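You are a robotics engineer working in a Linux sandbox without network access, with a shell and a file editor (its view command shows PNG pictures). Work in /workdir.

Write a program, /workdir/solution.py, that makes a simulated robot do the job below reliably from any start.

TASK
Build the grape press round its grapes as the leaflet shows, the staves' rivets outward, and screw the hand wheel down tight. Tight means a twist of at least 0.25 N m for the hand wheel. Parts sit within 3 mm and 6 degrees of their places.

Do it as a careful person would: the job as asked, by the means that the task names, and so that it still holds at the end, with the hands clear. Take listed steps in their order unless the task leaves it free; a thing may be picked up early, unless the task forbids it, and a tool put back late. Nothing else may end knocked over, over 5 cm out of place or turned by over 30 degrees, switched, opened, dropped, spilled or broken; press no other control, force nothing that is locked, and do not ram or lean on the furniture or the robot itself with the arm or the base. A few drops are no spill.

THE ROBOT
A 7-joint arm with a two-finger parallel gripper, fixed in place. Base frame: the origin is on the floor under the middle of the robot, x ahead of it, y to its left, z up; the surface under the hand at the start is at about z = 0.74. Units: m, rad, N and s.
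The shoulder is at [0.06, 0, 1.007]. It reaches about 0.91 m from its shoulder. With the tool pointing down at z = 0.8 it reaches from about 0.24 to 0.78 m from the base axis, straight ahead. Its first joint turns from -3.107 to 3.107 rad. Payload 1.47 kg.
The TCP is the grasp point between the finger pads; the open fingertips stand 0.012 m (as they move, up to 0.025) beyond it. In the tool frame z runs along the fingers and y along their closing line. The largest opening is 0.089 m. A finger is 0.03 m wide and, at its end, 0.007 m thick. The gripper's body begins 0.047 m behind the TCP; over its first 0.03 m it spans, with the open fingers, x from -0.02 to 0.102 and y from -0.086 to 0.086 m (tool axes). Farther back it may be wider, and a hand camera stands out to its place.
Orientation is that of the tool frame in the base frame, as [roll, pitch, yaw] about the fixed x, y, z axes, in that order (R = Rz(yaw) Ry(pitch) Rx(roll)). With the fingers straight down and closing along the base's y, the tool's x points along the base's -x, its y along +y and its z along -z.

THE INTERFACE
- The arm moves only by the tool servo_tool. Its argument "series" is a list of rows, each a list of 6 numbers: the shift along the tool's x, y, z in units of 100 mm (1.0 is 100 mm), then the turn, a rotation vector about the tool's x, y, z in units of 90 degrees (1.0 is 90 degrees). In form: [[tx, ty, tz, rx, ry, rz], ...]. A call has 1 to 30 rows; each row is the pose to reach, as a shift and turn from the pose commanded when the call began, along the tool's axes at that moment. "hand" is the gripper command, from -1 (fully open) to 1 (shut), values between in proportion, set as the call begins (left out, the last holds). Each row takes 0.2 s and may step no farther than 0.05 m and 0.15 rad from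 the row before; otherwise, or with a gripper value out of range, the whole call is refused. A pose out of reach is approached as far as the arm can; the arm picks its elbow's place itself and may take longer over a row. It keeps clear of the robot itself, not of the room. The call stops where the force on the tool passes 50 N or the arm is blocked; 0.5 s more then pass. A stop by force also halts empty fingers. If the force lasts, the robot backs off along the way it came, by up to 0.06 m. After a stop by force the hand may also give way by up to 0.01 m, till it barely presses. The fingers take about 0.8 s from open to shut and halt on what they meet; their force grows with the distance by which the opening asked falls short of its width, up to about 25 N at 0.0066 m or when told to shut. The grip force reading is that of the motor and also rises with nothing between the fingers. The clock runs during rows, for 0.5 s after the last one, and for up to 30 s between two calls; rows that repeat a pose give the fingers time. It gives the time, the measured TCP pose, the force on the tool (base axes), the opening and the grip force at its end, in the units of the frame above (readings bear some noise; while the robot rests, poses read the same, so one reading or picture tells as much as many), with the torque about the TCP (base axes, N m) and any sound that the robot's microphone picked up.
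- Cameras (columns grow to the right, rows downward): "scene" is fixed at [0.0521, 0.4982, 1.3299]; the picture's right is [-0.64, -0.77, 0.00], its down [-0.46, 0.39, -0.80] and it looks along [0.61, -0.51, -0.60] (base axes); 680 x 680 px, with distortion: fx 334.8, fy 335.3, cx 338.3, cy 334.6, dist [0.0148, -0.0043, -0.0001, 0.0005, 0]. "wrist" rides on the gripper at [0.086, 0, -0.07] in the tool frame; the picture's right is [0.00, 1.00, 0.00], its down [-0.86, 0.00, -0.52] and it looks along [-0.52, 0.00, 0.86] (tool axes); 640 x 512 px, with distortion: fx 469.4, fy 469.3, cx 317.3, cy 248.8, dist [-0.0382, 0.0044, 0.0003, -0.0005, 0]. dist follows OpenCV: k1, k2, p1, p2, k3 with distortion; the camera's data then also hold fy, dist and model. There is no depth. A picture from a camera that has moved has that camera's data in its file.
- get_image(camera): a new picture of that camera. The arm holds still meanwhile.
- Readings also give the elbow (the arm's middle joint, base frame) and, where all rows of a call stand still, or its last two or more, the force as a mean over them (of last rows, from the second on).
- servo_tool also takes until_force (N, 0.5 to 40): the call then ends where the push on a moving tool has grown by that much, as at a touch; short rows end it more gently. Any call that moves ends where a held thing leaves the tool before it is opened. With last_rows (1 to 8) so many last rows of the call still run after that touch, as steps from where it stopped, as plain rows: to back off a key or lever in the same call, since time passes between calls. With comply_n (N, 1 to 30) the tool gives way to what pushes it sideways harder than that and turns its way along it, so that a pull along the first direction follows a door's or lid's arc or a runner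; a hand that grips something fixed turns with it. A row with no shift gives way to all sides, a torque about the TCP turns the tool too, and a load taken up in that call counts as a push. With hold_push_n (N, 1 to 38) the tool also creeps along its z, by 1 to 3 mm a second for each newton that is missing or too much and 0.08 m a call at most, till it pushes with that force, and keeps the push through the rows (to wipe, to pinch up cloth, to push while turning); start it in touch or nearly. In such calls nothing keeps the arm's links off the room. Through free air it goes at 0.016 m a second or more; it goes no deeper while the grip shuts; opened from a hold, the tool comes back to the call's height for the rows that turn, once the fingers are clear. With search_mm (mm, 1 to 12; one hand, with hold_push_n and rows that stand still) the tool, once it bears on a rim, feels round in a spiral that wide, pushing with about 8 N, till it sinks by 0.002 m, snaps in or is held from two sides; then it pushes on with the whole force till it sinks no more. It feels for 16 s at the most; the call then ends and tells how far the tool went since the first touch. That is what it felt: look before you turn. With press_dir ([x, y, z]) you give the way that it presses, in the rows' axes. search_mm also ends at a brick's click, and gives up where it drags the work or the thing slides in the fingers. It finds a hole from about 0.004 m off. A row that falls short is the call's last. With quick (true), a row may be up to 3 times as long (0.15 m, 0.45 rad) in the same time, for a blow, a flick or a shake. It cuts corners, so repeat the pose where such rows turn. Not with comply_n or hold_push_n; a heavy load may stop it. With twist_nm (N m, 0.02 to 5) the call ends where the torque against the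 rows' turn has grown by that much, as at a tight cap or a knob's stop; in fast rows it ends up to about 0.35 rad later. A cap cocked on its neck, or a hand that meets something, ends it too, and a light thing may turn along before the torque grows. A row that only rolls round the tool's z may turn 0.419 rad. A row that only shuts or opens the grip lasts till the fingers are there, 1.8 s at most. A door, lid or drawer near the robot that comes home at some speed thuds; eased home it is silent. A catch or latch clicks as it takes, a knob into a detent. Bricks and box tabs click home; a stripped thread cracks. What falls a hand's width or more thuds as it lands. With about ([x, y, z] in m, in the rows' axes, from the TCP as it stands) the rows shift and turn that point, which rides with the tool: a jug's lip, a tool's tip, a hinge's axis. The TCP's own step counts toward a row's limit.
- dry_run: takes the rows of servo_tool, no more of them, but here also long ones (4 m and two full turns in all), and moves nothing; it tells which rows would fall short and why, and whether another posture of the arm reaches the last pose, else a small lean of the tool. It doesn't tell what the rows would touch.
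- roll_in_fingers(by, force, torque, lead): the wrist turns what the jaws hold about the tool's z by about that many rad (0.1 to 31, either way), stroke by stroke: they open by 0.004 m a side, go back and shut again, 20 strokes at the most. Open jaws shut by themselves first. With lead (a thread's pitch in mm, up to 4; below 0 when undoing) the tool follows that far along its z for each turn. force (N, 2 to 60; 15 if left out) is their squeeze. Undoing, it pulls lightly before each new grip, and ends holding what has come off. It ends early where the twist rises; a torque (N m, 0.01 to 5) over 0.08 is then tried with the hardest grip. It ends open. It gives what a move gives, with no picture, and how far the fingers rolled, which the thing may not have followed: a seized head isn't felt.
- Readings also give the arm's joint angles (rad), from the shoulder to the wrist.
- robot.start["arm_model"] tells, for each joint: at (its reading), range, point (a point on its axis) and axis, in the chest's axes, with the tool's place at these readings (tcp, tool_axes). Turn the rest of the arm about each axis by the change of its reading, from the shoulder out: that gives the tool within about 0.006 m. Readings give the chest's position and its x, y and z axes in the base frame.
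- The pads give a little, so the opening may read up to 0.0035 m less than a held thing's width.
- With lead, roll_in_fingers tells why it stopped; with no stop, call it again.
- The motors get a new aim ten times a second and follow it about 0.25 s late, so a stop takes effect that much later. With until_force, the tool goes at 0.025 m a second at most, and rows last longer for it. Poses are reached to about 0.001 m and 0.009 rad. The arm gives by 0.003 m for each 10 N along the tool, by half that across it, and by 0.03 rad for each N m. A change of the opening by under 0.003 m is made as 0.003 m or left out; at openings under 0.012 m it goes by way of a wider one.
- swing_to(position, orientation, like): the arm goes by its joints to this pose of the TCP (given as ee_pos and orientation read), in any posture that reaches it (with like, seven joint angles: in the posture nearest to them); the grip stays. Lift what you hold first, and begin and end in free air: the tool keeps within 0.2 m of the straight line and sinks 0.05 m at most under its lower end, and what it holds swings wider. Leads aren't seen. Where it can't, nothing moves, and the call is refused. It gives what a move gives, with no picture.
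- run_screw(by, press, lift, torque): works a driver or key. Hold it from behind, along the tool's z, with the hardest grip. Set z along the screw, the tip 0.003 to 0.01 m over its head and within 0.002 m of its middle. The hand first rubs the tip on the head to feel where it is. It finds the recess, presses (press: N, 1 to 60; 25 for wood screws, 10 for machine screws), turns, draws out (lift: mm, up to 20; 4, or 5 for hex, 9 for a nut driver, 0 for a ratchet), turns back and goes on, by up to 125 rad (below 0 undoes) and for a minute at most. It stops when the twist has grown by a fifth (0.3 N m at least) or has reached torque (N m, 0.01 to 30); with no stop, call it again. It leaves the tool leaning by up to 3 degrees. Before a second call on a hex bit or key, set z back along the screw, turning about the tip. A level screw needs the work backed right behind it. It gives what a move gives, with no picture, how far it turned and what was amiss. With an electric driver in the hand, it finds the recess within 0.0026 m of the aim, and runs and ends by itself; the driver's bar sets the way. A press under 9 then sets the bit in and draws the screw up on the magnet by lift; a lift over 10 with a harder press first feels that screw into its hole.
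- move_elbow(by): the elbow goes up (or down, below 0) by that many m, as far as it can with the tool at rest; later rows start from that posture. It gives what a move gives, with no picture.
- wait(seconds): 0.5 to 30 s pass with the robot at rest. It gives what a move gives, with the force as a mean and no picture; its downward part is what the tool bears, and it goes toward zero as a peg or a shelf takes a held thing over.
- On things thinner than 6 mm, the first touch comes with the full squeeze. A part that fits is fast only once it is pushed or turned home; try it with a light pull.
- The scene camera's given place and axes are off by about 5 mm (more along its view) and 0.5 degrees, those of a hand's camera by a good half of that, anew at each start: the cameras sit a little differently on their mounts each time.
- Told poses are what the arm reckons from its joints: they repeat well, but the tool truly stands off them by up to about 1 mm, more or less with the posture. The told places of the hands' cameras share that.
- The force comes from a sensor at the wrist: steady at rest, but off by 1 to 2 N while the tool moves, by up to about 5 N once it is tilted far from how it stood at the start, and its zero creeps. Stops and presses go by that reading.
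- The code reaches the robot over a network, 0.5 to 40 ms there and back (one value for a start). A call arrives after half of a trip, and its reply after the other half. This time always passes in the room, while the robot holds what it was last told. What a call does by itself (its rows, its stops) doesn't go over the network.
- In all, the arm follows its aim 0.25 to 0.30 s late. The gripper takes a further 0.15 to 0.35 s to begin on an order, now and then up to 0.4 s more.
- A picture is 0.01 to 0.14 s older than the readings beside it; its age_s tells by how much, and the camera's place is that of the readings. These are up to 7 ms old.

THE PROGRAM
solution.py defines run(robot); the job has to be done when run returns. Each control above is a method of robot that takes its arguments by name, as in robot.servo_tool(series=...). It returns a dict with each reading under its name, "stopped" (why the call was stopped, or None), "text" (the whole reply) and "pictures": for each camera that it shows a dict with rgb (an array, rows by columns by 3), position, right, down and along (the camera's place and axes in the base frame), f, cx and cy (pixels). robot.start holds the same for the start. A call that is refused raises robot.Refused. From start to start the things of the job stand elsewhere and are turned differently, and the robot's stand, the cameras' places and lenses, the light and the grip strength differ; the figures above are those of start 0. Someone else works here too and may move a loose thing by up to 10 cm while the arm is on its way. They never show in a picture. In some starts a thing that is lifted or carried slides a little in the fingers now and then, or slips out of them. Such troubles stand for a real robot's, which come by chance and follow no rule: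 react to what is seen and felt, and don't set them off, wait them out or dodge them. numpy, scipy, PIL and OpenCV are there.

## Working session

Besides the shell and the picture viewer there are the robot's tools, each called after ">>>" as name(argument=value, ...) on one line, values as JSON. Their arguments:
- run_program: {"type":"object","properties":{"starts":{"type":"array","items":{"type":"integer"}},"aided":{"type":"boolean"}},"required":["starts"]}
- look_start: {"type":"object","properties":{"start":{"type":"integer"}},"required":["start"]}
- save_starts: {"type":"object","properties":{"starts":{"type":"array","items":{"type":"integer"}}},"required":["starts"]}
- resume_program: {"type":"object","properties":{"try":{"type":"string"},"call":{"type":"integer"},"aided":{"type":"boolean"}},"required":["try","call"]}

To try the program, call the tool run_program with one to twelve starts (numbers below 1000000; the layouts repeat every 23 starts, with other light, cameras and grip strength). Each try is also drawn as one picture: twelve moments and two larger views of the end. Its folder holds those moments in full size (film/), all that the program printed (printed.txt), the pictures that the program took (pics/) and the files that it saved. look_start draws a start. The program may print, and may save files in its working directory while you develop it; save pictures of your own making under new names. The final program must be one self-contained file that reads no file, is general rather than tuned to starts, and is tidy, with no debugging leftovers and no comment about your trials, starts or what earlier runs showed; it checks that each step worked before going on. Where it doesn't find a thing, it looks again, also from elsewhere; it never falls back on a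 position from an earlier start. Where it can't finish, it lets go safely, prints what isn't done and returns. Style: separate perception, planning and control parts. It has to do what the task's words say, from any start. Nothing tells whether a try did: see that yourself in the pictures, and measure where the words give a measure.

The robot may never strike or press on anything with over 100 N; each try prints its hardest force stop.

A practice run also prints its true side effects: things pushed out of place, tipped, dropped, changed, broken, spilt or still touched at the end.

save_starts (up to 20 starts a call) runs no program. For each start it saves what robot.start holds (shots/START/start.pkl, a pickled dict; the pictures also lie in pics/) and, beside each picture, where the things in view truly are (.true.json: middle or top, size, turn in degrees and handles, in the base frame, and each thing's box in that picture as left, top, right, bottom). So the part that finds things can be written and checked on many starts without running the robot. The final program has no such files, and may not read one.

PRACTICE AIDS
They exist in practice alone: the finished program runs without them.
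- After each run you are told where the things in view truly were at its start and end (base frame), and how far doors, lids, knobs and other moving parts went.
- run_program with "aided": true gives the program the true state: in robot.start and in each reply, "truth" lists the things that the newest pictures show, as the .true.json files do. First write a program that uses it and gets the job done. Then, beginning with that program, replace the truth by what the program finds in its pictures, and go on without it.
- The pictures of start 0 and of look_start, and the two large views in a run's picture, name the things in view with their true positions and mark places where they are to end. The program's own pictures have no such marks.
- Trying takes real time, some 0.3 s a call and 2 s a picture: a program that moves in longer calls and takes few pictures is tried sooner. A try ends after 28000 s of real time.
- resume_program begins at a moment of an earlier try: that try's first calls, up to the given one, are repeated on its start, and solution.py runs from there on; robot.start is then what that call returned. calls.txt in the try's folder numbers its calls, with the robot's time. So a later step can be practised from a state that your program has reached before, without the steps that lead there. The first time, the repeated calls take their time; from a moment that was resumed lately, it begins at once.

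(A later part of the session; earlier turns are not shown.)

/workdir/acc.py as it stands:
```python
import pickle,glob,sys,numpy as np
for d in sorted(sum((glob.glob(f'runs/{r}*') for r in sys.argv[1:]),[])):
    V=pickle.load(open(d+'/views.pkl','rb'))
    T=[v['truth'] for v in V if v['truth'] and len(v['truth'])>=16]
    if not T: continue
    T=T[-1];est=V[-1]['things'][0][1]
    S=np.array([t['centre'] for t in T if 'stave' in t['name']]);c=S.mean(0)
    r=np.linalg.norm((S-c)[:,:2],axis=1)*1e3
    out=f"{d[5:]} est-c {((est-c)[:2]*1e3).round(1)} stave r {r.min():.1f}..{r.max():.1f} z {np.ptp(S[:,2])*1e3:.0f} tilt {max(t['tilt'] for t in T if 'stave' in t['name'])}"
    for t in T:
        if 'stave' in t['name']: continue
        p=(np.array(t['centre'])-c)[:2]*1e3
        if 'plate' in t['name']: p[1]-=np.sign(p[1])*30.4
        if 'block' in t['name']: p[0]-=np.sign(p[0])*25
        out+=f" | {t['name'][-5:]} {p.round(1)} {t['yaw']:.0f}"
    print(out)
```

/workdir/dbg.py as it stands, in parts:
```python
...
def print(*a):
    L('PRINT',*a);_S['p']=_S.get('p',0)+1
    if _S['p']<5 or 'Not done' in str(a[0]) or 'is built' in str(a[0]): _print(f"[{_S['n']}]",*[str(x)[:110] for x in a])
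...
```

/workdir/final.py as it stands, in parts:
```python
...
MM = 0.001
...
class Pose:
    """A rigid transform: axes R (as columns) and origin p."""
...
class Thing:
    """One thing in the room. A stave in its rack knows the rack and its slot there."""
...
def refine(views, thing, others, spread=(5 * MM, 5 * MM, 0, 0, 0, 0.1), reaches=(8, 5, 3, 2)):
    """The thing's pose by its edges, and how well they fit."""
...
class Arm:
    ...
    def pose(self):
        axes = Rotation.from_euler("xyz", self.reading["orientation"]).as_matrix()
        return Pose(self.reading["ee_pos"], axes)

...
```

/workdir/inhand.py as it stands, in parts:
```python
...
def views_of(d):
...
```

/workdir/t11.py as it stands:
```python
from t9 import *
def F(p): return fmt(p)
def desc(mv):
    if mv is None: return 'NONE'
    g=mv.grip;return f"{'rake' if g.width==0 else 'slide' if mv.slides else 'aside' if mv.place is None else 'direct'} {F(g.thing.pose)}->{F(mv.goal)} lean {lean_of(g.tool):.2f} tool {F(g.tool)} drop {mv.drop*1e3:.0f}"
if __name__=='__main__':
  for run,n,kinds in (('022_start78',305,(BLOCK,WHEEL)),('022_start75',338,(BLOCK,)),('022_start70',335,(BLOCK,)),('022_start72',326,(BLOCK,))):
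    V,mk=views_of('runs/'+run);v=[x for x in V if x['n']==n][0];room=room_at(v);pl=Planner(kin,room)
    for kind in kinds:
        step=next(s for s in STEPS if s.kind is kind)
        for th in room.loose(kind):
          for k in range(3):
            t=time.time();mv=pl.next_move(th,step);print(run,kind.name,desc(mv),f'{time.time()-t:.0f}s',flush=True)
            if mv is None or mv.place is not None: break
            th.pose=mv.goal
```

```bash
cd /workdir; grep -h -E "seat_pose|release|NOT IN|SLIDE" runs/036_start188/log.txt | cut -c1-170; grep -h "seat_pose half" runs/03[1356]*/log.txt | python3 -c "
import sys,re,numpy as np
R=[]
for l in sys.stdin:
    m=re.findall(r'd\[([^]]*)\]',l)
    if len(m)==2: R.append([float(x) for x in m[0].split(',')[:2]+m[1].split(',')[:2]])
R=np.array(R);R=R[np.abs(R).max(1)<6];print(len(R),'plate moved',R[:,:2].std(0),np.sort(np.hypot(R[:,0],R[:,1]))[-8:].round(1),'meas err',R[:,2:].mean(0),R[:,2:].std(0))"
grep -h "seat_pose dark" runs/03[1356]*/log.txt | python3 -c "
import sys,re,numpy as np
R=[]
for l in sys.stdin:
    m=re.findall(r'd\[([^]]*)\]',l)
    if len(m)==2: R.append([float(x) for x in m[0].split(',')[:2]+m[1].split(',')[:2]])
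R=np.array(R);R=R[np.abs(R).max(1)<6];print(len(R),'block moved',R[:,:2].std(0),np.sort(np.hypot(R[:,0],R[:,1]))[-8:].round(1),'meas err',R[:,2:].mean(0),R[:,2:].std(0))"; python3 acc.py 031 033 035 | grep -v "z [0-9][0-9]" | cut -c1-170
```

```text
[268 t489] seat_pose hoop n1 fit 0.40 d[0.8, 0.8, 0.0]r[0.0, 0.0, 1.6] | truth press hoop d[-1.5, 0.5, 0.0] yaw 92.0 tilt 0 0.5s
[297 t547] seat_pose half plate n1 fit 0.83 d[-0.6, 0.5, 0.0]r[-0.0, 0.0, 0.6] | truth half plate d[-1.9, -0.3, 0.0] yaw 91.0 tilt 0 0.0s
[313 t580] seat_pose half plate n1 fit 0.80 d[-0.3, 0.4, 0.0]r[0.0, 0.0, -0.3] | truth half plate d[-0.6, 1.9, 0.0] yaw -90.0 tilt 0 0.0s
[313 t580] seat_pose half plate n1 fit 0.91 d[1.0, 2.3, 0.0]r[0.0, 0.0, -0.1] | truth half plate d[-0.9, 2.0, 0.0] yaw 91.0 tilt 0 0.0s
[313 t580] note_place half plate NOT IN PLACE 0.0s
[320 t594] seat_pose half plate n3 fit 0.63 d[-0.5, -0.2, 0.0]r[0.0, 0.0, -0.1] | truth half plate d[-1.5, 1.8, 0.0] yaw 91.0 tilt 0 1.0s
[337 t630] release d[-0.1, 0.4, 6.0]r[-6.8, 0.2, -0.0] held 0.029 drop 0.009000000000000001
[340 t633] seat_pose dark block n1 fit 0.86 d[-1.0, 1.6, 0.0]r[-0.0, 0.0, -0.9] | truth dark block d[-1.3, -0.7, -0.5] yaw 89.0 tilt 0 0.0s
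[354 t666] release d[-0.1, -1.0, 8.8]r[-8.8, -0.1, 0.0] held 0.029 drop 0.011
[357 t670] seat_pose dark block n1 fit 0.91 d[-0.6, 0.6, 0.0]r[0.0, 0.0, -0.4] | truth press hoop d[22.1, -0.6, 9.5] yaw 92.0 tilt 0 0.0s
[357 t670] seat_pose dark block n1 fit 0.84 d[-0.2, 0.4, -0.0]r[-0.0, -0.0, 0.3] | truth dark block d[-1.6, -0.3, -0.5] yaw 89.0 tilt 0 0.0s
[357 t670] note_place dark block NOT IN PLACE 0.0s
[363 t679] seat_pose dark block n3 fit 0.68 d[0.3, 0.0, 0.0]r[0.0, -0.0, -0.0] | truth dark block d[-1.2, -0.3, -0.5] yaw 89.0 tilt 0 0.0s
[378 t708] seat_pose cross block n1 fit 0.94 d[-0.1, 0.0, 0.0]r[0.0, 0.0, 0.3] | truth press hoop d[-2.4, -1.2, 32.5] yaw 92.0 tilt 0 0.0s
[393 t737] seat_pose washer n1 fit 0.47 d[-0.8, -0.0, 0.0]r[-0.0, -0.0, -0.0] | truth dark block d[23.9, -2.3, 41.0] yaw 89.0 tilt 0 0.4s
[444 t983] seat_pose hand wheel n1 fit 0.68 d[-1.0, -0.5, -0.0]r[0.0, -0.0, 14.5] | truth dark block d[23.7, -2.8, 60.5] yaw 89.0 tilt 0 0.4s
105 plate moved [0.51634157 0.7061338 ] [1.6 1.6 1.7 1.7 1.8 1.9 2.5 2.7] meas err [-0.17714286 -0.14952381] [0.78440237 0.80464412]
54 block moved [0.64542284 0.9432836 ] [1.7 1.7 1.8 1.9 2.  2.4 2.7 3.6] meas err [ 0.04259259 -0.02777778] [0.86379907 0.7509048 ]
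031_start147 est-c [ 1.3 -0.3] stave r 68.8..69.8 z 0 tilt 1 |  hoop [0.2 0.7] 90 | plate [1.2 0.1] -90 | block [-0.8 -1.3] 91 | plate [0.2 0.4] 89
031_start148 est-c [ 0.5 -0.6] stave r 68.4..69.9 z 0 tilt 1 |  hoop [-0.9  1.7] -90 | plate [ 0.1 -0.6] 90 | block [-0.9 -1.3] -89 | plate [ 1.1 -0.9] -90
031_start149 est-c [ 0.9 -0.5] stave r 67.8..70.0 z 0 tilt 2 |  hoop [-0.   2.6] 89 | plate [1.  0.2] 90 | block [-0.   0.6] -90 | plate [-0.  1.] -90
031_start151 est-c [0.4 1.1] stave r 68.9..70.9 z 0 tilt 1 |  hoop [-1.1 -2.1] 90 | plate [-0.1  1.3] -90 | block [-1.1  0.9] 91 | plate [0.9 0.5] 90
031_start152 est-c [0.5 0.4] stave r 68.9..69.8 z 0 tilt 0 |  hoop [-1.1 -0.3] 90 | plate [ 0.9 -0.7] 88 | block [-0.1 -0.3] 90 | plate [-0.1  0.1] -92
031_start153 est-c [ 0.2 -1.3] stave r 68.1..70.2 z 0 tilt 2 |  hoop [ 1.1 -0.1] 91 | plate [ 1.1 -0.7] -90 | block [ 1.1 -1.1] -90 | plate [-0.9 -0.5] 90
031_start154 est-c [-0.8 -0.6] stave r 68.5..70.2 z 0 tilt 1 |  hoop [1.8 1.7] 88 | plate [-0.2  0.3] 90 | block [-0.2 -1.3] -90 | plate [-0.2  0.1] -91
031_start155 est-c [ 1.3 -0.1] stave r 68.5..70.1 z 0 tilt 1 |  hoop [-0.1 -2.1] 92 | plate [-0.1  0.3] -90 | block [ 0.9 -0.1] 90 | plate [ 0.9 -0.5] 90
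031_start156 est-c [ 0.5 -0.5] stave r 68.9..70.0 z 0 tilt 0 |  hoop [0.1 0.7] -90 | plate [ 0.1 -1.9] -90 | block [-0.9  0.7] -90 | plate [ 1.1 -0.7] 90
031_start157 est-c [-0.1 -0.7] stave r 68.3..69.6 z 0 tilt 1 |  hoop [ 1.1 -0.2] -90 | plate [0.1 0.4] 90 | block [0.1 0.8] -90 | plate [0.1 0.2] -90
031_start158 est-c [0.5 0.2] stave r 68.1..70.0 z 0 tilt 1 |  hoop [-0.9  1. ] 88 | plate [ 0.1 -0.4] 90 | block [0.1 0. ] -90 | plate [1.1 0.4] -90
033_start150 est-c [-0.2  0.4] stave r 68.3..70.1 z 0 tilt 1 |  hoop [1.2 0.9] 90 | plate [ 0.2 -0.7] -91 | block [-0.8  1.9] -90 | plate [0.2 1.5] 90
033_start154 est-c [-0.5 -0.6] stave r 68.2..70.1 z 0 tilt 1 |  hoop [ 2.  -0.2] 89 | plate [-2.   0.4] 91 | block [ 0.  -1.2] -90 | plate [-1.   0.2] -90
033_start161 est-c [ 1.1 -0.6] stave r 68.9..69.6 z 0 tilt 0 |  hoop [-0.1 -0.1] 89 | plate [ 0.9 -0.5] 89 | block [-0.1 -0.1] -90 | plate [ 1.9 -0.7] -90
033_start163 est-c [ 0.4 -0.1] stave r 68.9..70.2 z 0 tilt 0 |  hoop [-0.1  0.9] -91 | plate [-0.1  0.3] -90 | block [-1.1  0.9] 90 | plate [-0.1 -0.5] 90
033_start164 est-c [0.5 0.7] stave r 68.6..70.0 z 2 tilt 31 |  hoop [1.  0.1] -90 | plate [0.  0.7] 90 | block [-174.  -281.9] -122 | plate [ -67.  -266.5] 180
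035_start159 est-c [ 0.4 -0.1] stave r 69.0..70.2 z 0 tilt 1 |  hoop [0.  0.8] 90 | plate [ 1.  -0.6] 90 | block [ 1.  -0.2] 90 | plate [0.  0.2] -90
035_start162 est-c [ 0.1 -0.2] stave r 68.8..70.1 z 0 tilt 1 |  hoop [-0.2  0.7] -91 | plate [-0.2 -0.9] -90 | block [-0.2  0.7] 90 | plate [-0.2  0.3] 90
035_start164 est-c [0.4 0.5] stave r 68.2..70.1 z 0 tilt 2 |  hoop [-1.   0.9] -92 | plate [0.  0.5] 90 | block [ 2.  -0.1] -90 | plate [0.  0.3] -90
035_start173 est-c [-0.5  0.7] stave r 68.8..69.6 z 0 tilt 0 |  hoop [1.  0.8] 86 | plate [0.  0.2] -90 | block [ 0.  -0.2] 89 | plate [0.  0.4] 91
035_start174 est-c [-0.7 -0.7] stave r 69.0..70.3 z 0 tilt 1 |  hoop [ 0.  -0.3] 91 | plate [0.  0.1] -90 | block [0.  0.7] 90 | plate [0.  0.3] 89
035_start175 est-c [ 0.5 -0.3] stave r 68.9..70.2 z 0 tilt 1 |  hoop [-0.9  1.8] 88 | plate [ 1.1 -0.6] 89 | block [ 0.1 -1.2] 90 | plate [1.1 0.2] -90
035_start176 est-c [0.9 1.1] stave r 69.0..70.2 z 0 tilt 1 |  hoop [0.1 0.8] 89 | plate [1.1 0.2] -89 | block [0.1 0.8] 91 | plate [0.1 0.4] 90
```

```bash
cd /workdir; cat > t30.py <<'E'
from t11 import *
import re
out={}
for d in sorted(sum((glob.glob(f'runs/{r}*') for r in sys.argv[1:]),[])):
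    log=open(d+'/log.txt').read()
    if 'is built' not in log: continue
    V,mk=views_of(d)
    T=[v['truth'] for v in V if v['truth'] and len(v['truth'])>=16][-1]
    c=np.array([t['centre'] for t in T if 'stave' in t['name']]).mean(0)
    for m in re.finditer(r'\[(\d+) t\d+\] seat_pose (hoop|half plate|dark block) n1 .*truth (.*?) d\[([^]]*)\]',log):
        n,k,tn,e=m.groups();e=np.array(eval(e))
        if k.split()[-1] not in tn or np.abs(e).max()>5: continue
        v=[x for x in V if x['n']==int(n)][0];view=mk(v);things=[Thing(KINDS[a],Pose(b,r)) for a,b,r,_ in v['things']]
        p,fit=refine([view],things[0],things[1:],(1.5*MM,1.5*MM,0,0,0,0),(5,3,2))
        out.setdefault(k,[]).append(np.r_[e[:2]-(things[0].pose.p-c)[:2]*1e3,e[:2]-(p.p-c)[:2]*1e3,fit])
for k,R in out.items():
    R=np.array(R);print(k,len(R),'now',R[:,:2].mean(0).round(2),R[:,:2].std(0).round(2),np.hypot(*R[:,:2].T).max().round(1),'same view',R[:,2:4].mean(0).round(2),R[:,2:4].std(0).round(2),np.hypot(*R[:,2:4].T).max().round(1),'fit',R[:,4].min().round(2),R[:,4].mean().round(2))
E
OMP_NUM_THREADS=1 timeout 560 python3 t30.py 031 035 036
```

```text
hoop 28 now [-0.11 -0.1 ] [0.37 0.57] 1.8 same view [-0.18 -0.05] [0.32 0.52] 1.9 fit 0.6 0.74
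half plate 84 now [-0.31  0.01] [0.46 0.64] 2.1 same view [-0.14  0.06] [0.34 0.56] 2.0 fit 0.57 0.77
dark block 42 now [-0.13  0.02] [0.47 0.72] 2.0 same view [-0.01 -0.01] [0.46 0.72] 1.9 fit 0.53 0.74
```

```bash
cd /workdir; wc -l src/*.py; ls
```

```text
   230 src/a_geometry.py
   326 src/b_parts.py
   596 src/c_perception.py
   119 src/d_kinematics.py
   522 src/e_planning.py
   123 src/f_control.py
   278 src/g_scout.py
   324 src/h_job.py
  2518 total
__pycache__
acc.py
blk.py
build.sh
collect.py
data.py
dbg.py
ed.py
ev.sh
exp2head.py
exp3head.py
explib.py
fallen.py
final.py
ih2.py
inhand.py
lg.sh
lifts.py
m0.npy
meas.py
mont.py
mont2.py
off.py
pics
q.py
runs
shots
show.py
solution.py
src
start0
start0model.py
t10.py
t11.py
t12.py
t13.py
t14.py
t15.py
t16.py
t17.py
t18.py
t19.py
t2.py
t20.py
t21.py
t22.py
t23.py
t24.py
t25.py
t26.py
t27.py
t28.py
t29.py
t3.py
t30.py
t4.py
t5.py
t5s.py
t6.py
t7.py
t7s.py
t8.py
t9.py
t_plan.py
t_survey.py
top.py
v
v1.py
v2.py
v3.py
vt.py
x_c.py
x_drop.py
x_insp.py
x_rim.py
x_s.py
x_wheel.py
```

```bash
cd /workdir; cat src/a_*.py src/b_*.py
```

```text
"""Builds the grape press: staves, hoop, half plates, blocks, washer and hand wheel."""
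from contextlib import contextmanager
from dataclasses import dataclass, replace
from functools import cached_property, lru_cache
from itertools import chain, islice, product

import cv2
import numpy as np
from scipy import ndimage
from scipy.spatial import ConvexHull
from scipy.spatial.transform import Rotation

MM = 0.001
X, Y, UP = np.eye(3)


# ======================================================================================
# Geometry
# ======================================================================================

def turn(vector):
    return Rotation.from_rotvec(vector).as_matrix()


def turn_vector(matrix):
    return Rotation.from_matrix(matrix).as_rotvec()


def wrap(angle, period=2 * np.pi):
    return (angle + period / 2) % period - period / 2


def heading(angle):
    return np.array([np.cos(angle), np.sin(angle), 0.0])


def unit(vectors):
    return vectors / np.maximum(np.linalg.norm(vectors, axis=-1, keepdims=True), 1e-12)


class Pose:
    """A rigid transform: axes R (as columns) and origin p."""

    def __init__(self, p=(0, 0, 0), R=None):
        self.p = np.array(p, float)
        self.R = np.eye(3) if R is None else np.array(R, float)

    @staticmethod
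    def flat(x, y, z, yaw=0.0):
        return Pose((x, y, z), turn(UP * yaw))

    @staticmethod
    def twist(six):
        return Pose(six[:3], turn(six[3:]))

    def __mul__(self, other):
        return Pose(self.R @ other.p + self.p, self.R @ other.R)

    def __call__(self, points):
        return np.asarray(points, float) @ self.R.T + self.p

    def inverse(self):
        return Pose(-self.R.T @ self.p, self.R.T)

    def shifted(self, shift):
        return Pose(self.p + shift, self.R)

    def raised(self, height):
        return self.shifted(UP * height)

    @property
    def yaw(self):
        return float(np.arctan2(self.R[1, 0], self.R[0, 0]))

    @property
    def tilt(self):
        return float(np.arccos(min(1.0, abs(self.R[2, 2]))))


def nudged(pose, pivot, six):
    """The pose, shifted and turned about a pivot along the axes of the outer frame."""
    return Pose(pivot) * Pose.twist(six) * Pose(-pivot) * pose


def between(start, goal, share):
    return Pose(start.p + (goal.p - start.p) * share,
                turn(turn_vector(goal.R @ start.R.T) * share) @ start.R)


def near(pose, other, distance, angle):
    return (np.linalg.norm(pose.p - other.p) < distance
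            and np.linalg.norm(turn_vector(pose.R @ other.R.T)) < angle)


def circle(radius, count=36, centre=(0, 0), phase=0.0):
    angles = phase + np.arange(count) * 2 * np.pi / count
    return np.column_stack([np.cos(angles), np.sin(angles)]) * radius + centre


def rectangle(x0, x1, y0, y1):
    return np.array([[x0, y0], [x1, y0], [x1, y1], [x0, y1]], float)


def turned(outline, angle):
    return outline @ turn(UP * angle)[:2, :2].T


def level(outline, z):
    return np.column_stack([outline, np.full(len(outline), z)])


class Solid:
    """A convex body, given by its corners."""

    def __init__(self, corners, colour=None):
        hull = ConvexHull(corners)
        _, first = np.unique(hull.equations.round(5), axis=0, return_index=True)
        self.corners = np.asarray(corners, float)[hull.vertices]
        self.planes = hull.equations[first]
        self.colour = colour

    def distance(self, points):
        """Distance to the farthest face plane; negative inside."""
        return (self.planes[:, :3] @ np.atleast_2d(points).T + self.planes[:, 3:]).max(axis=0)

    def hides(self, points, eye, margin):
        """Whether the sight lines from eye to points cross the body, grown by margin."""
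        at_eye = self.planes[:, :3] @ eye + self.planes[:, 3] - margin
        slope = (points - eye) @ self.planes[:, :3].T
        crossing = -at_eye / np.where(np.abs(slope) < 1e-12, 1e-12, slope)
        enter = np.where(slope < 0, crossing, 0.0).max(axis=1)
        leave = np.where(slope >= 0, crossing, 1.0).min(axis=1)
        return enter < np.minimum(leave, 1.0)


class Shape:
    """A thing in its own frame: coloured convex bodies, and points along its edges.

    Its measures are given in millimetres and kept in metres. What is added takes the colour
    that is set at the time, and covers what was added before when seen from above."""

    def __init__(self, colour=None):
        self.colour = colour
        self.solids = []
        self.edges = np.zeros((0, 4, 3))      # point, direction, normals of the two faces
        self.edge_colours = np.zeros(0, object)

    def add_edge(self, a, b, normal_a, normal_b, spacing=3):
        a, b = np.array(a) * MM, np.array(b) * MM
        count = max(1, int(np.linalg.norm(b - a) / (spacing * MM)))
        rows = [[a + (b - a) * (k + 0.5) / count, unit(b - a), normal_a, normal_b]
                for k in range(count)]
        self.edges = np.concatenate([self.edges, np.array(rows, float)])
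        self.edge_colours = np.append(self.edge_colours, [self.colour] * count)

    def add_rim(self, outline, z, facing=1, spacing=3):
        """The edge of a level face; the outline runs anticlockwise round the material."""
        for a, b in zip(outline, np.roll(outline, -1, axis=0)):
            self.add_edge([*a, z], [*b, z], UP * facing, unit(np.cross([*(b - a), 0], UP)), spacing)

    def add_walls(self, outline, z0, z1):
        """The two rims of an upright wall and the edges between them."""
        self.add_rim(outline, z1)
        self.add_rim(outline, z0, facing=-1)
        steps = np.roll(outline, -1, axis=0) - outline
        normals = unit(np.column_stack([steps[:, 1], -steps[:, 0], np.zeros(len(steps))]))
        for k, corner in enumerate(outline):
            if np.cross(normals[k - 1], normals[k])[2] > 0:
                self.add_edge([*corner, z0], [*corner, z1], normals[k - 1], normals[k])

    def add_hull(self, *corners):
        self.solids.append(Solid(np.vstack(corners) * MM, self.colour))

    def add_body(self, outline, z0, z1):
        self.add_hull(level(outline, z0), level(outline, z1))

    def add_prism(self, outline, z0, z1):
        self.add_body(outline, z0, z1)
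        self.add_walls(outline, z0, z1)

    def add_shape(self, other, pose):
        edges = other.edges @ pose.R.T
        edges[:, 0] += pose.p
        self.edges = np.concatenate([self.edges, edges])
        self.edge_colours = np.append(self.edge_colours, other.edge_colours)
        self.solids += [Solid(pose(solid.corners), solid.colour) for solid in other.solids]

    @cached_property
    def corners(self):
        return np.vstack([solid.corners for solid in self.solids])

    @cached_property
    def middle(self):
        return (self.corners.min(axis=0) + self.corners.max(axis=0)) / 2

    @cached_property
    def half_size(self):
        return np.ptp(self.corners, axis=0) / 2

    @cached_property
    def radius(self):
        return float(np.linalg.norm(self.corners - self.middle, axis=1).max())

    def solids_in(self, colours):
        return [solid for solid in self.solids if not (colours and solid.colour) or solid.colour in colours]

    @lru_cache(maxsize=None)
    def surface(self, spacing, colours=None):
        """Points all over the faces of the bodies, or of those that may have these colours."""
        points, solids = [np.zeros((0, 3))], self.solids_in(colours)
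        for solid in solids:
            for a, b, c in solid.corners[ConvexHull(solid.corners).simplices]:
                count = int(np.linalg.norm([b - a, c - b, a - c], axis=1).max() / spacing) + 1
                u, v = np.array(np.triu_indices(count + 1))[..., None] / count
                points.append(a + u * (b - a) + (1 - v) * (c - a))
        points = np.vstack(points)
        _, first = np.unique(np.round(points / spacing), axis=0, return_index=True)
        return np.vstack([solid.corners for solid in solids] + [points[first]])

    @cached_property
    def core(self):
        """Points spread through the inside."""
        points = self.middle + self.half_size * np.random.default_rng(0).uniform(-1, 1, (20000, 3))
        return points[self.distance(points) < -1.2 * MM][:240]

    def hides(self, points, eye, margin):
        return np.any([solid.hides(points, eye, margin) for solid in self.solids], axis=0)

    def distance(self, points):
        return np.min([solid.distance(points) for solid in self.solids], axis=0)


# ======================================================================================
# The parts, their places in the leaflet, and the gripper
# ======================================================================================

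TABLE = 0.74
FULL_OPENING = 88.7 * MM
TRAY_RADIUS = 108 * MM
SOCKETS = [Pose((*heading(k * np.pi / 6)[:2] * 69 * MM, 36 * MM), turn(UP * k * np.pi / 6))
           for k in range(12)]
RACK_SLOTS = tuple(Pose((x * MM, y * MM, 12 * MM)) for y in (-29, 29) for x in (-50, 0, 50))


def press_shape():
    """The base with its grapes; the spout points along -x."""
    shape = Shape("red")
    for angle in (0, 2 * np.pi / 3, -2 * np.pi / 3):
        shape.add_body(turned(rectangle(85, 118, -12, 12), angle), 0, 5)
    shape.add_body(rectangle(-135, -100, -5, 5), 20, 35)
    shape.add_hull(level(circle(95), 20), level(circle(108), 40), level(circle(108), 50.6))
    shape.add_rim(circle(108.1, 120), 50.6)
    shape.colour = "ivory"
    ring = circle(81 / np.cos(np.pi / 12), 12, phase=np.pi / 12)
    shape.add_body(ring, 40, 58.8)
    shape.add_rim(ring, 58.8)
    shape.colour = "purple"
    shape.add_body(circle(55, 18), 58.8, 105.5)
    shape.colour = "steel"
    shape.add_body(circle(6, 12), 105.5, 198)
    return shape


def stave_shape():
    """The rivet is on the +x side, under the shoulder."""
    shape = Shape("oak")
    body, neck = rectangle(-7, 7, -13, 13), rectangle(-7, 2.5, -11.5, 11.5)
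    top = rectangle(-7, -1.5, -11, 11)
    shape.add_body(body, 0, 80)
    shape.add_hull(level(neck, 78), level(neck, 101), level(top, 110))
    shape.add_rim(body, 0, facing=-1, spacing=1.5)
    shape.add_rim(top, 110, spacing=3)
    for side in (-1, 1):
        flank = np.array([0, side, 0])
        for x, y, z0, z1 in ((-7, 13, 0, 80), (7, 13, 0, 80), (-7, 11.5, 81, 110), (2.5, 11.5, 81, 101)):
            shape.add_edge((x, y * side, z0), (x, y * side, z1), X * np.sign(x), flank, spacing=5)
        shape.add_edge((2.5, 11.5 * side, 101), (-1.5, 11 * side, 110), (0.91, -2 * side, 0.41), flank, spacing=0.4)
    return shape


def rack_shape(slots=()):
    """A rack with staves in the given slots."""
    shape = Shape("dark wood")
    shape.add_prism(rectangle(-71, 71, -51, 51), 0, 12)
    for slot in RACK_SLOTS:
        shape.add_body(rectangle(-12.5, 12.5, -18.5, 18.5) + slot.p[:2] / MM, 12, 27)
    for slot in slots:
        shape.add_shape(STAVE.shape, slot)
    return shape


def on_board(outline, depth):
    """Points of the leaflet's board, which leans back along +x."""
    across, up = outline.T
    return np.column_stack([up * 0.5 + depth * 0.866, -across, up * 0.866 - depth * 0.5])


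def leaflet_shape():
    shape, board = Shape(), rectangle(-210, 210, 0, 300)
    shape.add_body(rectangle(0, 190, -210, 210), 0, 4)
    shape.add_hull(on_board(board, 0), on_board(board, 4), on_board(board[2:], 4) * (1, 1, 0))
    return shape


def prints_shape():
    """The two lower rows of the leaflet's pictures."""
    shape = Shape("print")
    patches = [circle(28, 12, (x, 50)) for x in (-100, 100)]
    patches += [rectangle(x - 33, x + 33, 100, 127) for x in (-150, -50, 50, 150)]
    for patch in patches:
        shape.add_hull(on_board(patch, 0), on_board(patch, 1))
    return shape


def hoop_shape():
    """The lugs lie along x."""
    shape = Shape("red")
    outer, inner = circle(77.7, 24), circle(73.7, 24)
    for k in range(24):
        shape.add_body(np.vstack([outer[[k - 1, k]], inner[[k - 1, k]]]), 0, 16)
    for z, facing in ((16, 1), (0, -1)):
        shape.add_rim(circle(77.5, 96), z, facing)
        shape.add_rim(circle(73.5, 96)[::-1], z, facing)
    for angle in (0, np.pi):
        shape.add_prism(turned(rectangle(76, 96, -7, 7), angle), 0, 16)
    return shape


def plate_shape():
    """The straight edge lies along y, the knob on +x."""
    shape = Shape("pale wood")
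    angles = np.linspace(-1.55, 1.55, 31)
    bow = np.column_stack([np.cos(angles), np.sin(angles)]) * 59.5
    notch = np.array([[1.2, 8.4], [8.6, 8.4], [8.6, -8.4], [1.2, -8.4]])
    shape.add_body(np.vstack([bow[16:], notch[:2]])[2:], 0, 16)
    shape.add_body(np.vstack([bow[:15], notch[2:]])[np.r_[:13, 15, 16]], 0, 16)
    shape.add_body(np.vstack([bow[2:-2], notch[1:3]]), 0, 16)
    shape.add_walls(np.vstack([bow, notch]), 0, 16)
    shape.add_body(circle(8, 12, (32, 0)), 16, 37)
    return shape


def plain_shape(colour, outline, height, hole=0):
    shape = Shape(colour)
    shape.add_prism(outline, 0, height)
    if hole:
        shape.add_rim(circle(hole, 16)[::-1], height)
        shape.add_rim(circle(hole, 16)[::-1], 0, facing=-1)
    return shape


def wheel_shape():
    """Six lobes round a hub."""
    shape = Shape("red")
    radii = 25.45 + 2 * np.cos(np.arange(48) * np.pi / 4)[:, None]
    side, top = circle(1, 48) * radii, circle(1, 48) * (radii - 1.75)
    bars = [np.r_[k - 2:k + 3, k + 22:k + 27] for k in (0, 8, 16)]
    for corners in bars + [np.arange(4, 48, 8)]:
        shape.add_hull(level(side[corners], 8.3), level(side[corners], 20.5), level(top[corners], 23))
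    shape.add_body(circle(14, 12), 0, 24)
    shape.add_rim(side, 8.3, facing=-1)
    shape.add_rim(side, 20.5)
    shape.add_rim(top, 23)
    shape.add_rim(circle(6.3, 24)[::-1], 24)
    return shape


class Pinch:
    """Where the pads can take a part (millimetres): their lowest point and their closing line.

    The fingers come from the side of the part's axis `up`: to build the part in, to set it
    aside, to shove it home or to drag it over the table."""

    def __init__(self, point, closing, width, up=UP, cost=0.0, skews=(0,),
                 uses=("build", "aside", "shove")):
        self.pose = Pose(np.array(point) * MM, np.column_stack([np.cross(closing, up), closing, up]))
        self.width, self.cost, self.skews, self.uses = width * MM, cost, skews, uses


def round_pinches(point, width, count=12, **details):
    return [Pinch(point, heading(k * np.pi / count), width, **details) for k in range(count)]


class Kind:
    """A sort of thing. It is the same after each of `folds` turns about its z axis, and after
    each of `rolls` turns about its x axis. It may also be laid down with one of `ups` upward."""

    def __init__(self, name, shape, folds, pinches=(), rolls=1, ups=(), colours=None):
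        self.name, self.shape, self.folds, self.pinches = name, shape, folds, pinches
        self.rolls, self.ups, self.colours = rolls, ups, colours or [shape.colour]

    def rolled(self, pose, turning):
        """The pose after a turn about the thing's own middle and axes."""
        return pose * nudged(Pose(), self.shape.middle, np.r_[0, 0, 0, turning])

    def right_side_up(self, pose):
        """The same pose with the thing's z axis upward, or else toward the robot."""
        return max((self.rolled(pose, X * k * 2 * np.pi / self.rolls) for k in range(self.rolls)),
                   key=lambda same: same.R[:, 2] @ (UP - 0.2 * pose.p * (1, 1, 0)))

    def settled(self, pose):
        """The nearest pose in which it rests flat on the table."""
        up = max((*pose.R.T, *-pose.R.T), key=lambda axis: axis[2])
        pose = nudged(pose, pose(self.shape.middle), np.r_[0, 0, 0, np.cross(up, UP)])
        return pose.raised(TABLE - pose(self.shape.corners)[:, 2].min())

    def resting(self, up):
        """The pose in which it rests over the origin with that axis upward."""
        axes = turn(np.cross(up, UP) * np.pi / 2)
        height = ((self.shape.middle - self.shape.corners) @ up).max()
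        return Pose(UP * height - axes @ self.shape.middle, axes)


SKEWS = (0, 0.35, -0.35, 0.7, -0.7)       # a block turns to the pads as they close

PRESS = Kind("press", press_shape(), 1, colours=["red", "purple"])
LEAFLET = Kind("leaflet", leaflet_shape(), 1)
PRINTS = Kind("leaflet's pictures", prints_shape(), 1)
RACK = Kind("rack", rack_shape(), 2,
            [Pinch(slot.p / MM + UP * 4, X, 25, uses=["drag"]) for slot in RACK_SLOTS])
STAVE = Kind("stave", stave_shape(), 1,
             [Pinch((-2.25, 0, 85), X, 9.5), Pinch((-2.25, 0, 91), X, 9.5, cost=0.6)]
             + [Pinch((0, 0, z), closing, width, up, cost=1.0, uses=["aside"])
                for closing, width in ((X, 14), (Y, 26))
                for z, up in ((62, UP), (35, UP), (48, -UP), (22, -UP))]
             + [Pinch(UP * z - up * depth, closing, width, up, cost=abs(z - 62) / 40, uses=["aside"])
                for z in (62, 48, 76, 30, 14)
                for closing, width, depth, ups in ((Y, 26, 4.5, (X, -X)), (X, 14, 5, (Y, -Y)))
                for up in ups]
             + [Pinch(UP * 95 - up * depth, Y, 23, up, cost=1.5, uses=["aside"])
                for up, depth in ((X, 5.5), (-X, 4.5))]
             + [Pinch(UP * z - up * 5.5, Y, width, up, uses=["drag"])
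                for z, width in ((8, 26), (-7, 26), (102, 23), (115, 22)) for up in (X, -X)]
             + [Pinch(UP * z - X * x - up * 5, X, width, up, uses=["drag"])
                for z, x, width in ((8, 0, 14), (-7, 0, 14), (106, 2.25, 9.5)) for up in (Y, -Y)],
             ups=(X, -X, Y, -Y))
HOOP = Kind("hoop", hoop_shape(), 2,
            [Pinch(heading(angle) * 74.7 + UP * 2.5, heading(angle), 5.5)
             for angle in np.radians([*range(30, 151, 15), *range(210, 331, 15)])]
            + [Pinch((x, 0, 3), Y, 14, uses=["shove"]) for x in (-94, 94)], rolls=2)
PLATE = Kind("half plate", plate_shape(), 1,
             round_pinches((32, 0, 19), 16) + round_pinches((32, 0, 24), 16, cost=0.5)
             + [Pinch(heading(angle) * 42 + UP * 8, UP, 16, heading(angle), cost=1.0, uses=["aside"])
                for angle in (0, 0.6, -0.6, 1.1, -1.1)]
             + [Pinch((18, y, 8), UP, 16, -X, cost=1.0, uses=["aside"]) for y in (-30, 30)],
             ups=(X, -X))
BLOCK = Kind("dark block", plain_shape("dark wood", rectangle(-44, 44, -12, 12), 24), 2,
             [Pinch((0, 0, 4), Y, 24, skews=SKEWS)]
             + [Pinch((x, 0, 12.3), Y, 24, cost=0.5) for x in (-28.3, 28.3)], rolls=4)
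BRIDGE = Kind("cross block", plain_shape("pale wood", rectangle(-42, 42, -18, 18), 22, 7.5), 2,
              [Pinch((0, 0, 4), Y, 36, skews=SKEWS)]
              + [Pinch((x, 0, 4), Y, 36, cost=1.0) for x in (-20, 20)]
              + [Pinch((0, 0, 4), X, 84, cost=3.0, uses=["aside"])], rolls=2)
WASHER = Kind("washer", plain_shape("brass", circle(17.2, 32), 15, 6.8), 24,
              round_pinches((0, 0, 3), 34), rolls=2)
WHEEL = Kind("hand wheel", wheel_shape(), 6,
             round_pinches((0, 0, 3), 52, count=36)
             + round_pinches((0, 0, 21), 54, count=3, up=-UP, uses=["aside"]),
             ups=tuple(heading((k + 0.5) * np.pi / 3) for k in range(6)))


@lru_cache(maxsize=None)
def stocked_rack(slots):
    return Kind("rack", rack_shape(slots), 1, colours=["dark wood", "oak"])


@dataclass
class Step:
    """A step of the leaflet: parts of one kind and their places in the press's frame."""
    kind: Kind
    places: list
    entry: float = 0.0        # height over its place at which the part meets what guides it
    drop: float = 0.0         # how far it may sink by itself once it is let go
    lean: float = 1.0         # how far the tool may lean as it sets the part
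    tipped: bool = False      # whether its far end is set down first
    lead_in: float = 0.0      # how far along its x it keeps aside as it enters
    slack: float = 2.2 * MM   # how far off its place it may be seen
    slide: float = 20 * MM    # how far it may have slid in the fingers
    spins: bool = False       # whether any turn about its axis will do
    pace: float = 4.5 * MM    # how far it is lowered in a row


def on_axis(z, yaw=0.0, x=0):
    return Pose.flat(x * MM, 0, z * MM, yaw)


STEPS = [
    Step(STAVE, SOCKETS, entry=23 * MM, drop=12 * MM, lean=0.4, slack=5 * MM),
    Step(HOOP, [on_axis(116, np.pi / 2)], entry=30 * MM, drop=33 * MM, lean=0.25, slack=3.2 * MM,
         slide=5 * MM),
    Step(PLATE, [on_axis(105.5, side * np.pi / 2) for side in (1, -1)], entry=41 * MM,
         lead_in=-2 * MM, slack=2.8 * MM),
    Step(BLOCK, [on_axis(121.5, np.pi / 2, x) for x in (25, -25)], drop=15 * MM, lean=0.25,
         tipped=True),
    Step(BRIDGE, [on_axis(145.5)], entry=52.5 * MM, lean=0.55, slack=3.2 * MM),
    Step(WASHER, [on_axis(167.5)], entry=30.5 * MM, lean=0.55, slack=3.2 * MM, spins=True),
    Step(WHEEL, [on_axis(182.5)], entry=15.5 * MM, lean=0.01, slack=3.2 * MM, spins=True,
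         pace=1.2 * MM),
]


class Thing:
    """One thing in the room. A stave in its rack knows the rack and its slot there."""

    def __init__(self, kind, pose, rack=None, slot=None):
        self.kind, self.pose, self.rack, self.slot = kind, pose, rack, slot
        self.place = None         # its place in the press, once it is there
        self.failed_holds = []
        self.made_way = False     # whether it has been moved out of another part's way

    @property
    def shape(self):
        return self.kind.shape

    @property
    def middle(self):
        return self.pose(self.shape.middle)


def fingertip(opening):
    """How far the fingertips stand beyond the TCP; the fingers swing on links."""
    return np.sqrt((55 * MM) ** 2 - (opening / 2 - 9 * MM) ** 2) - 30 * MM


@lru_cache(maxsize=None)
def finger_shape(opening_mm):
    """Both fingers in the tool frame."""
    shape, half, tip = Shape(), opening_mm / 2, fingertip(opening_mm * MM) / MM
    for side in (-1, 1):
        def section(thickness, z):
            return level(rectangle(-15, 15, side * half, side * (half + thickness)), z)
        shape.add_hull(section(7, tip), section(7, tip - 20))
        shape.add_hull(section(7, tip - 12), section(14, tip - 22), section(20, tip - 38),
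                       section(20, tip - 61))
    return shape


@lru_cache(maxsize=None)
def gripper_points(opening_mm):
    """Points all over the fingers, their links, the body and the camera, in the tool frame."""
    body, half, tip = Shape(), opening_mm / 2, fingertip(opening_mm * MM) / MM
    for side in (-1, 1):
        body.add_hull(level(rectangle(-15, 15, side * half, side * (half + 20)), tip - 38),
                      level(rectangle(-15, 15, side * half, side * (half + 42)), tip - 61),
                      level(rectangle(-15, 15, side * 10, side * max(half + 30, 48)), -77))
    body.add_body(rectangle(-20, 20, -45, 45), -77, -47)
    body.add_body(rectangle(20, 102, -25, 25), -100, -47)
    body.add_body(rectangle(-42, 42, -55, 55), -150, -77)
    return np.vstack([finger_shape(opening_mm).surface(3 * MM), body.surface(8 * MM)])


@lru_cache(maxsize=500)
def bounds(shape, pose):
    """The lower and upper corners of an upright box round the shape."""
    corners = pose(shape.corners)
    return corners.min(axis=0), corners.max(axis=0)
```

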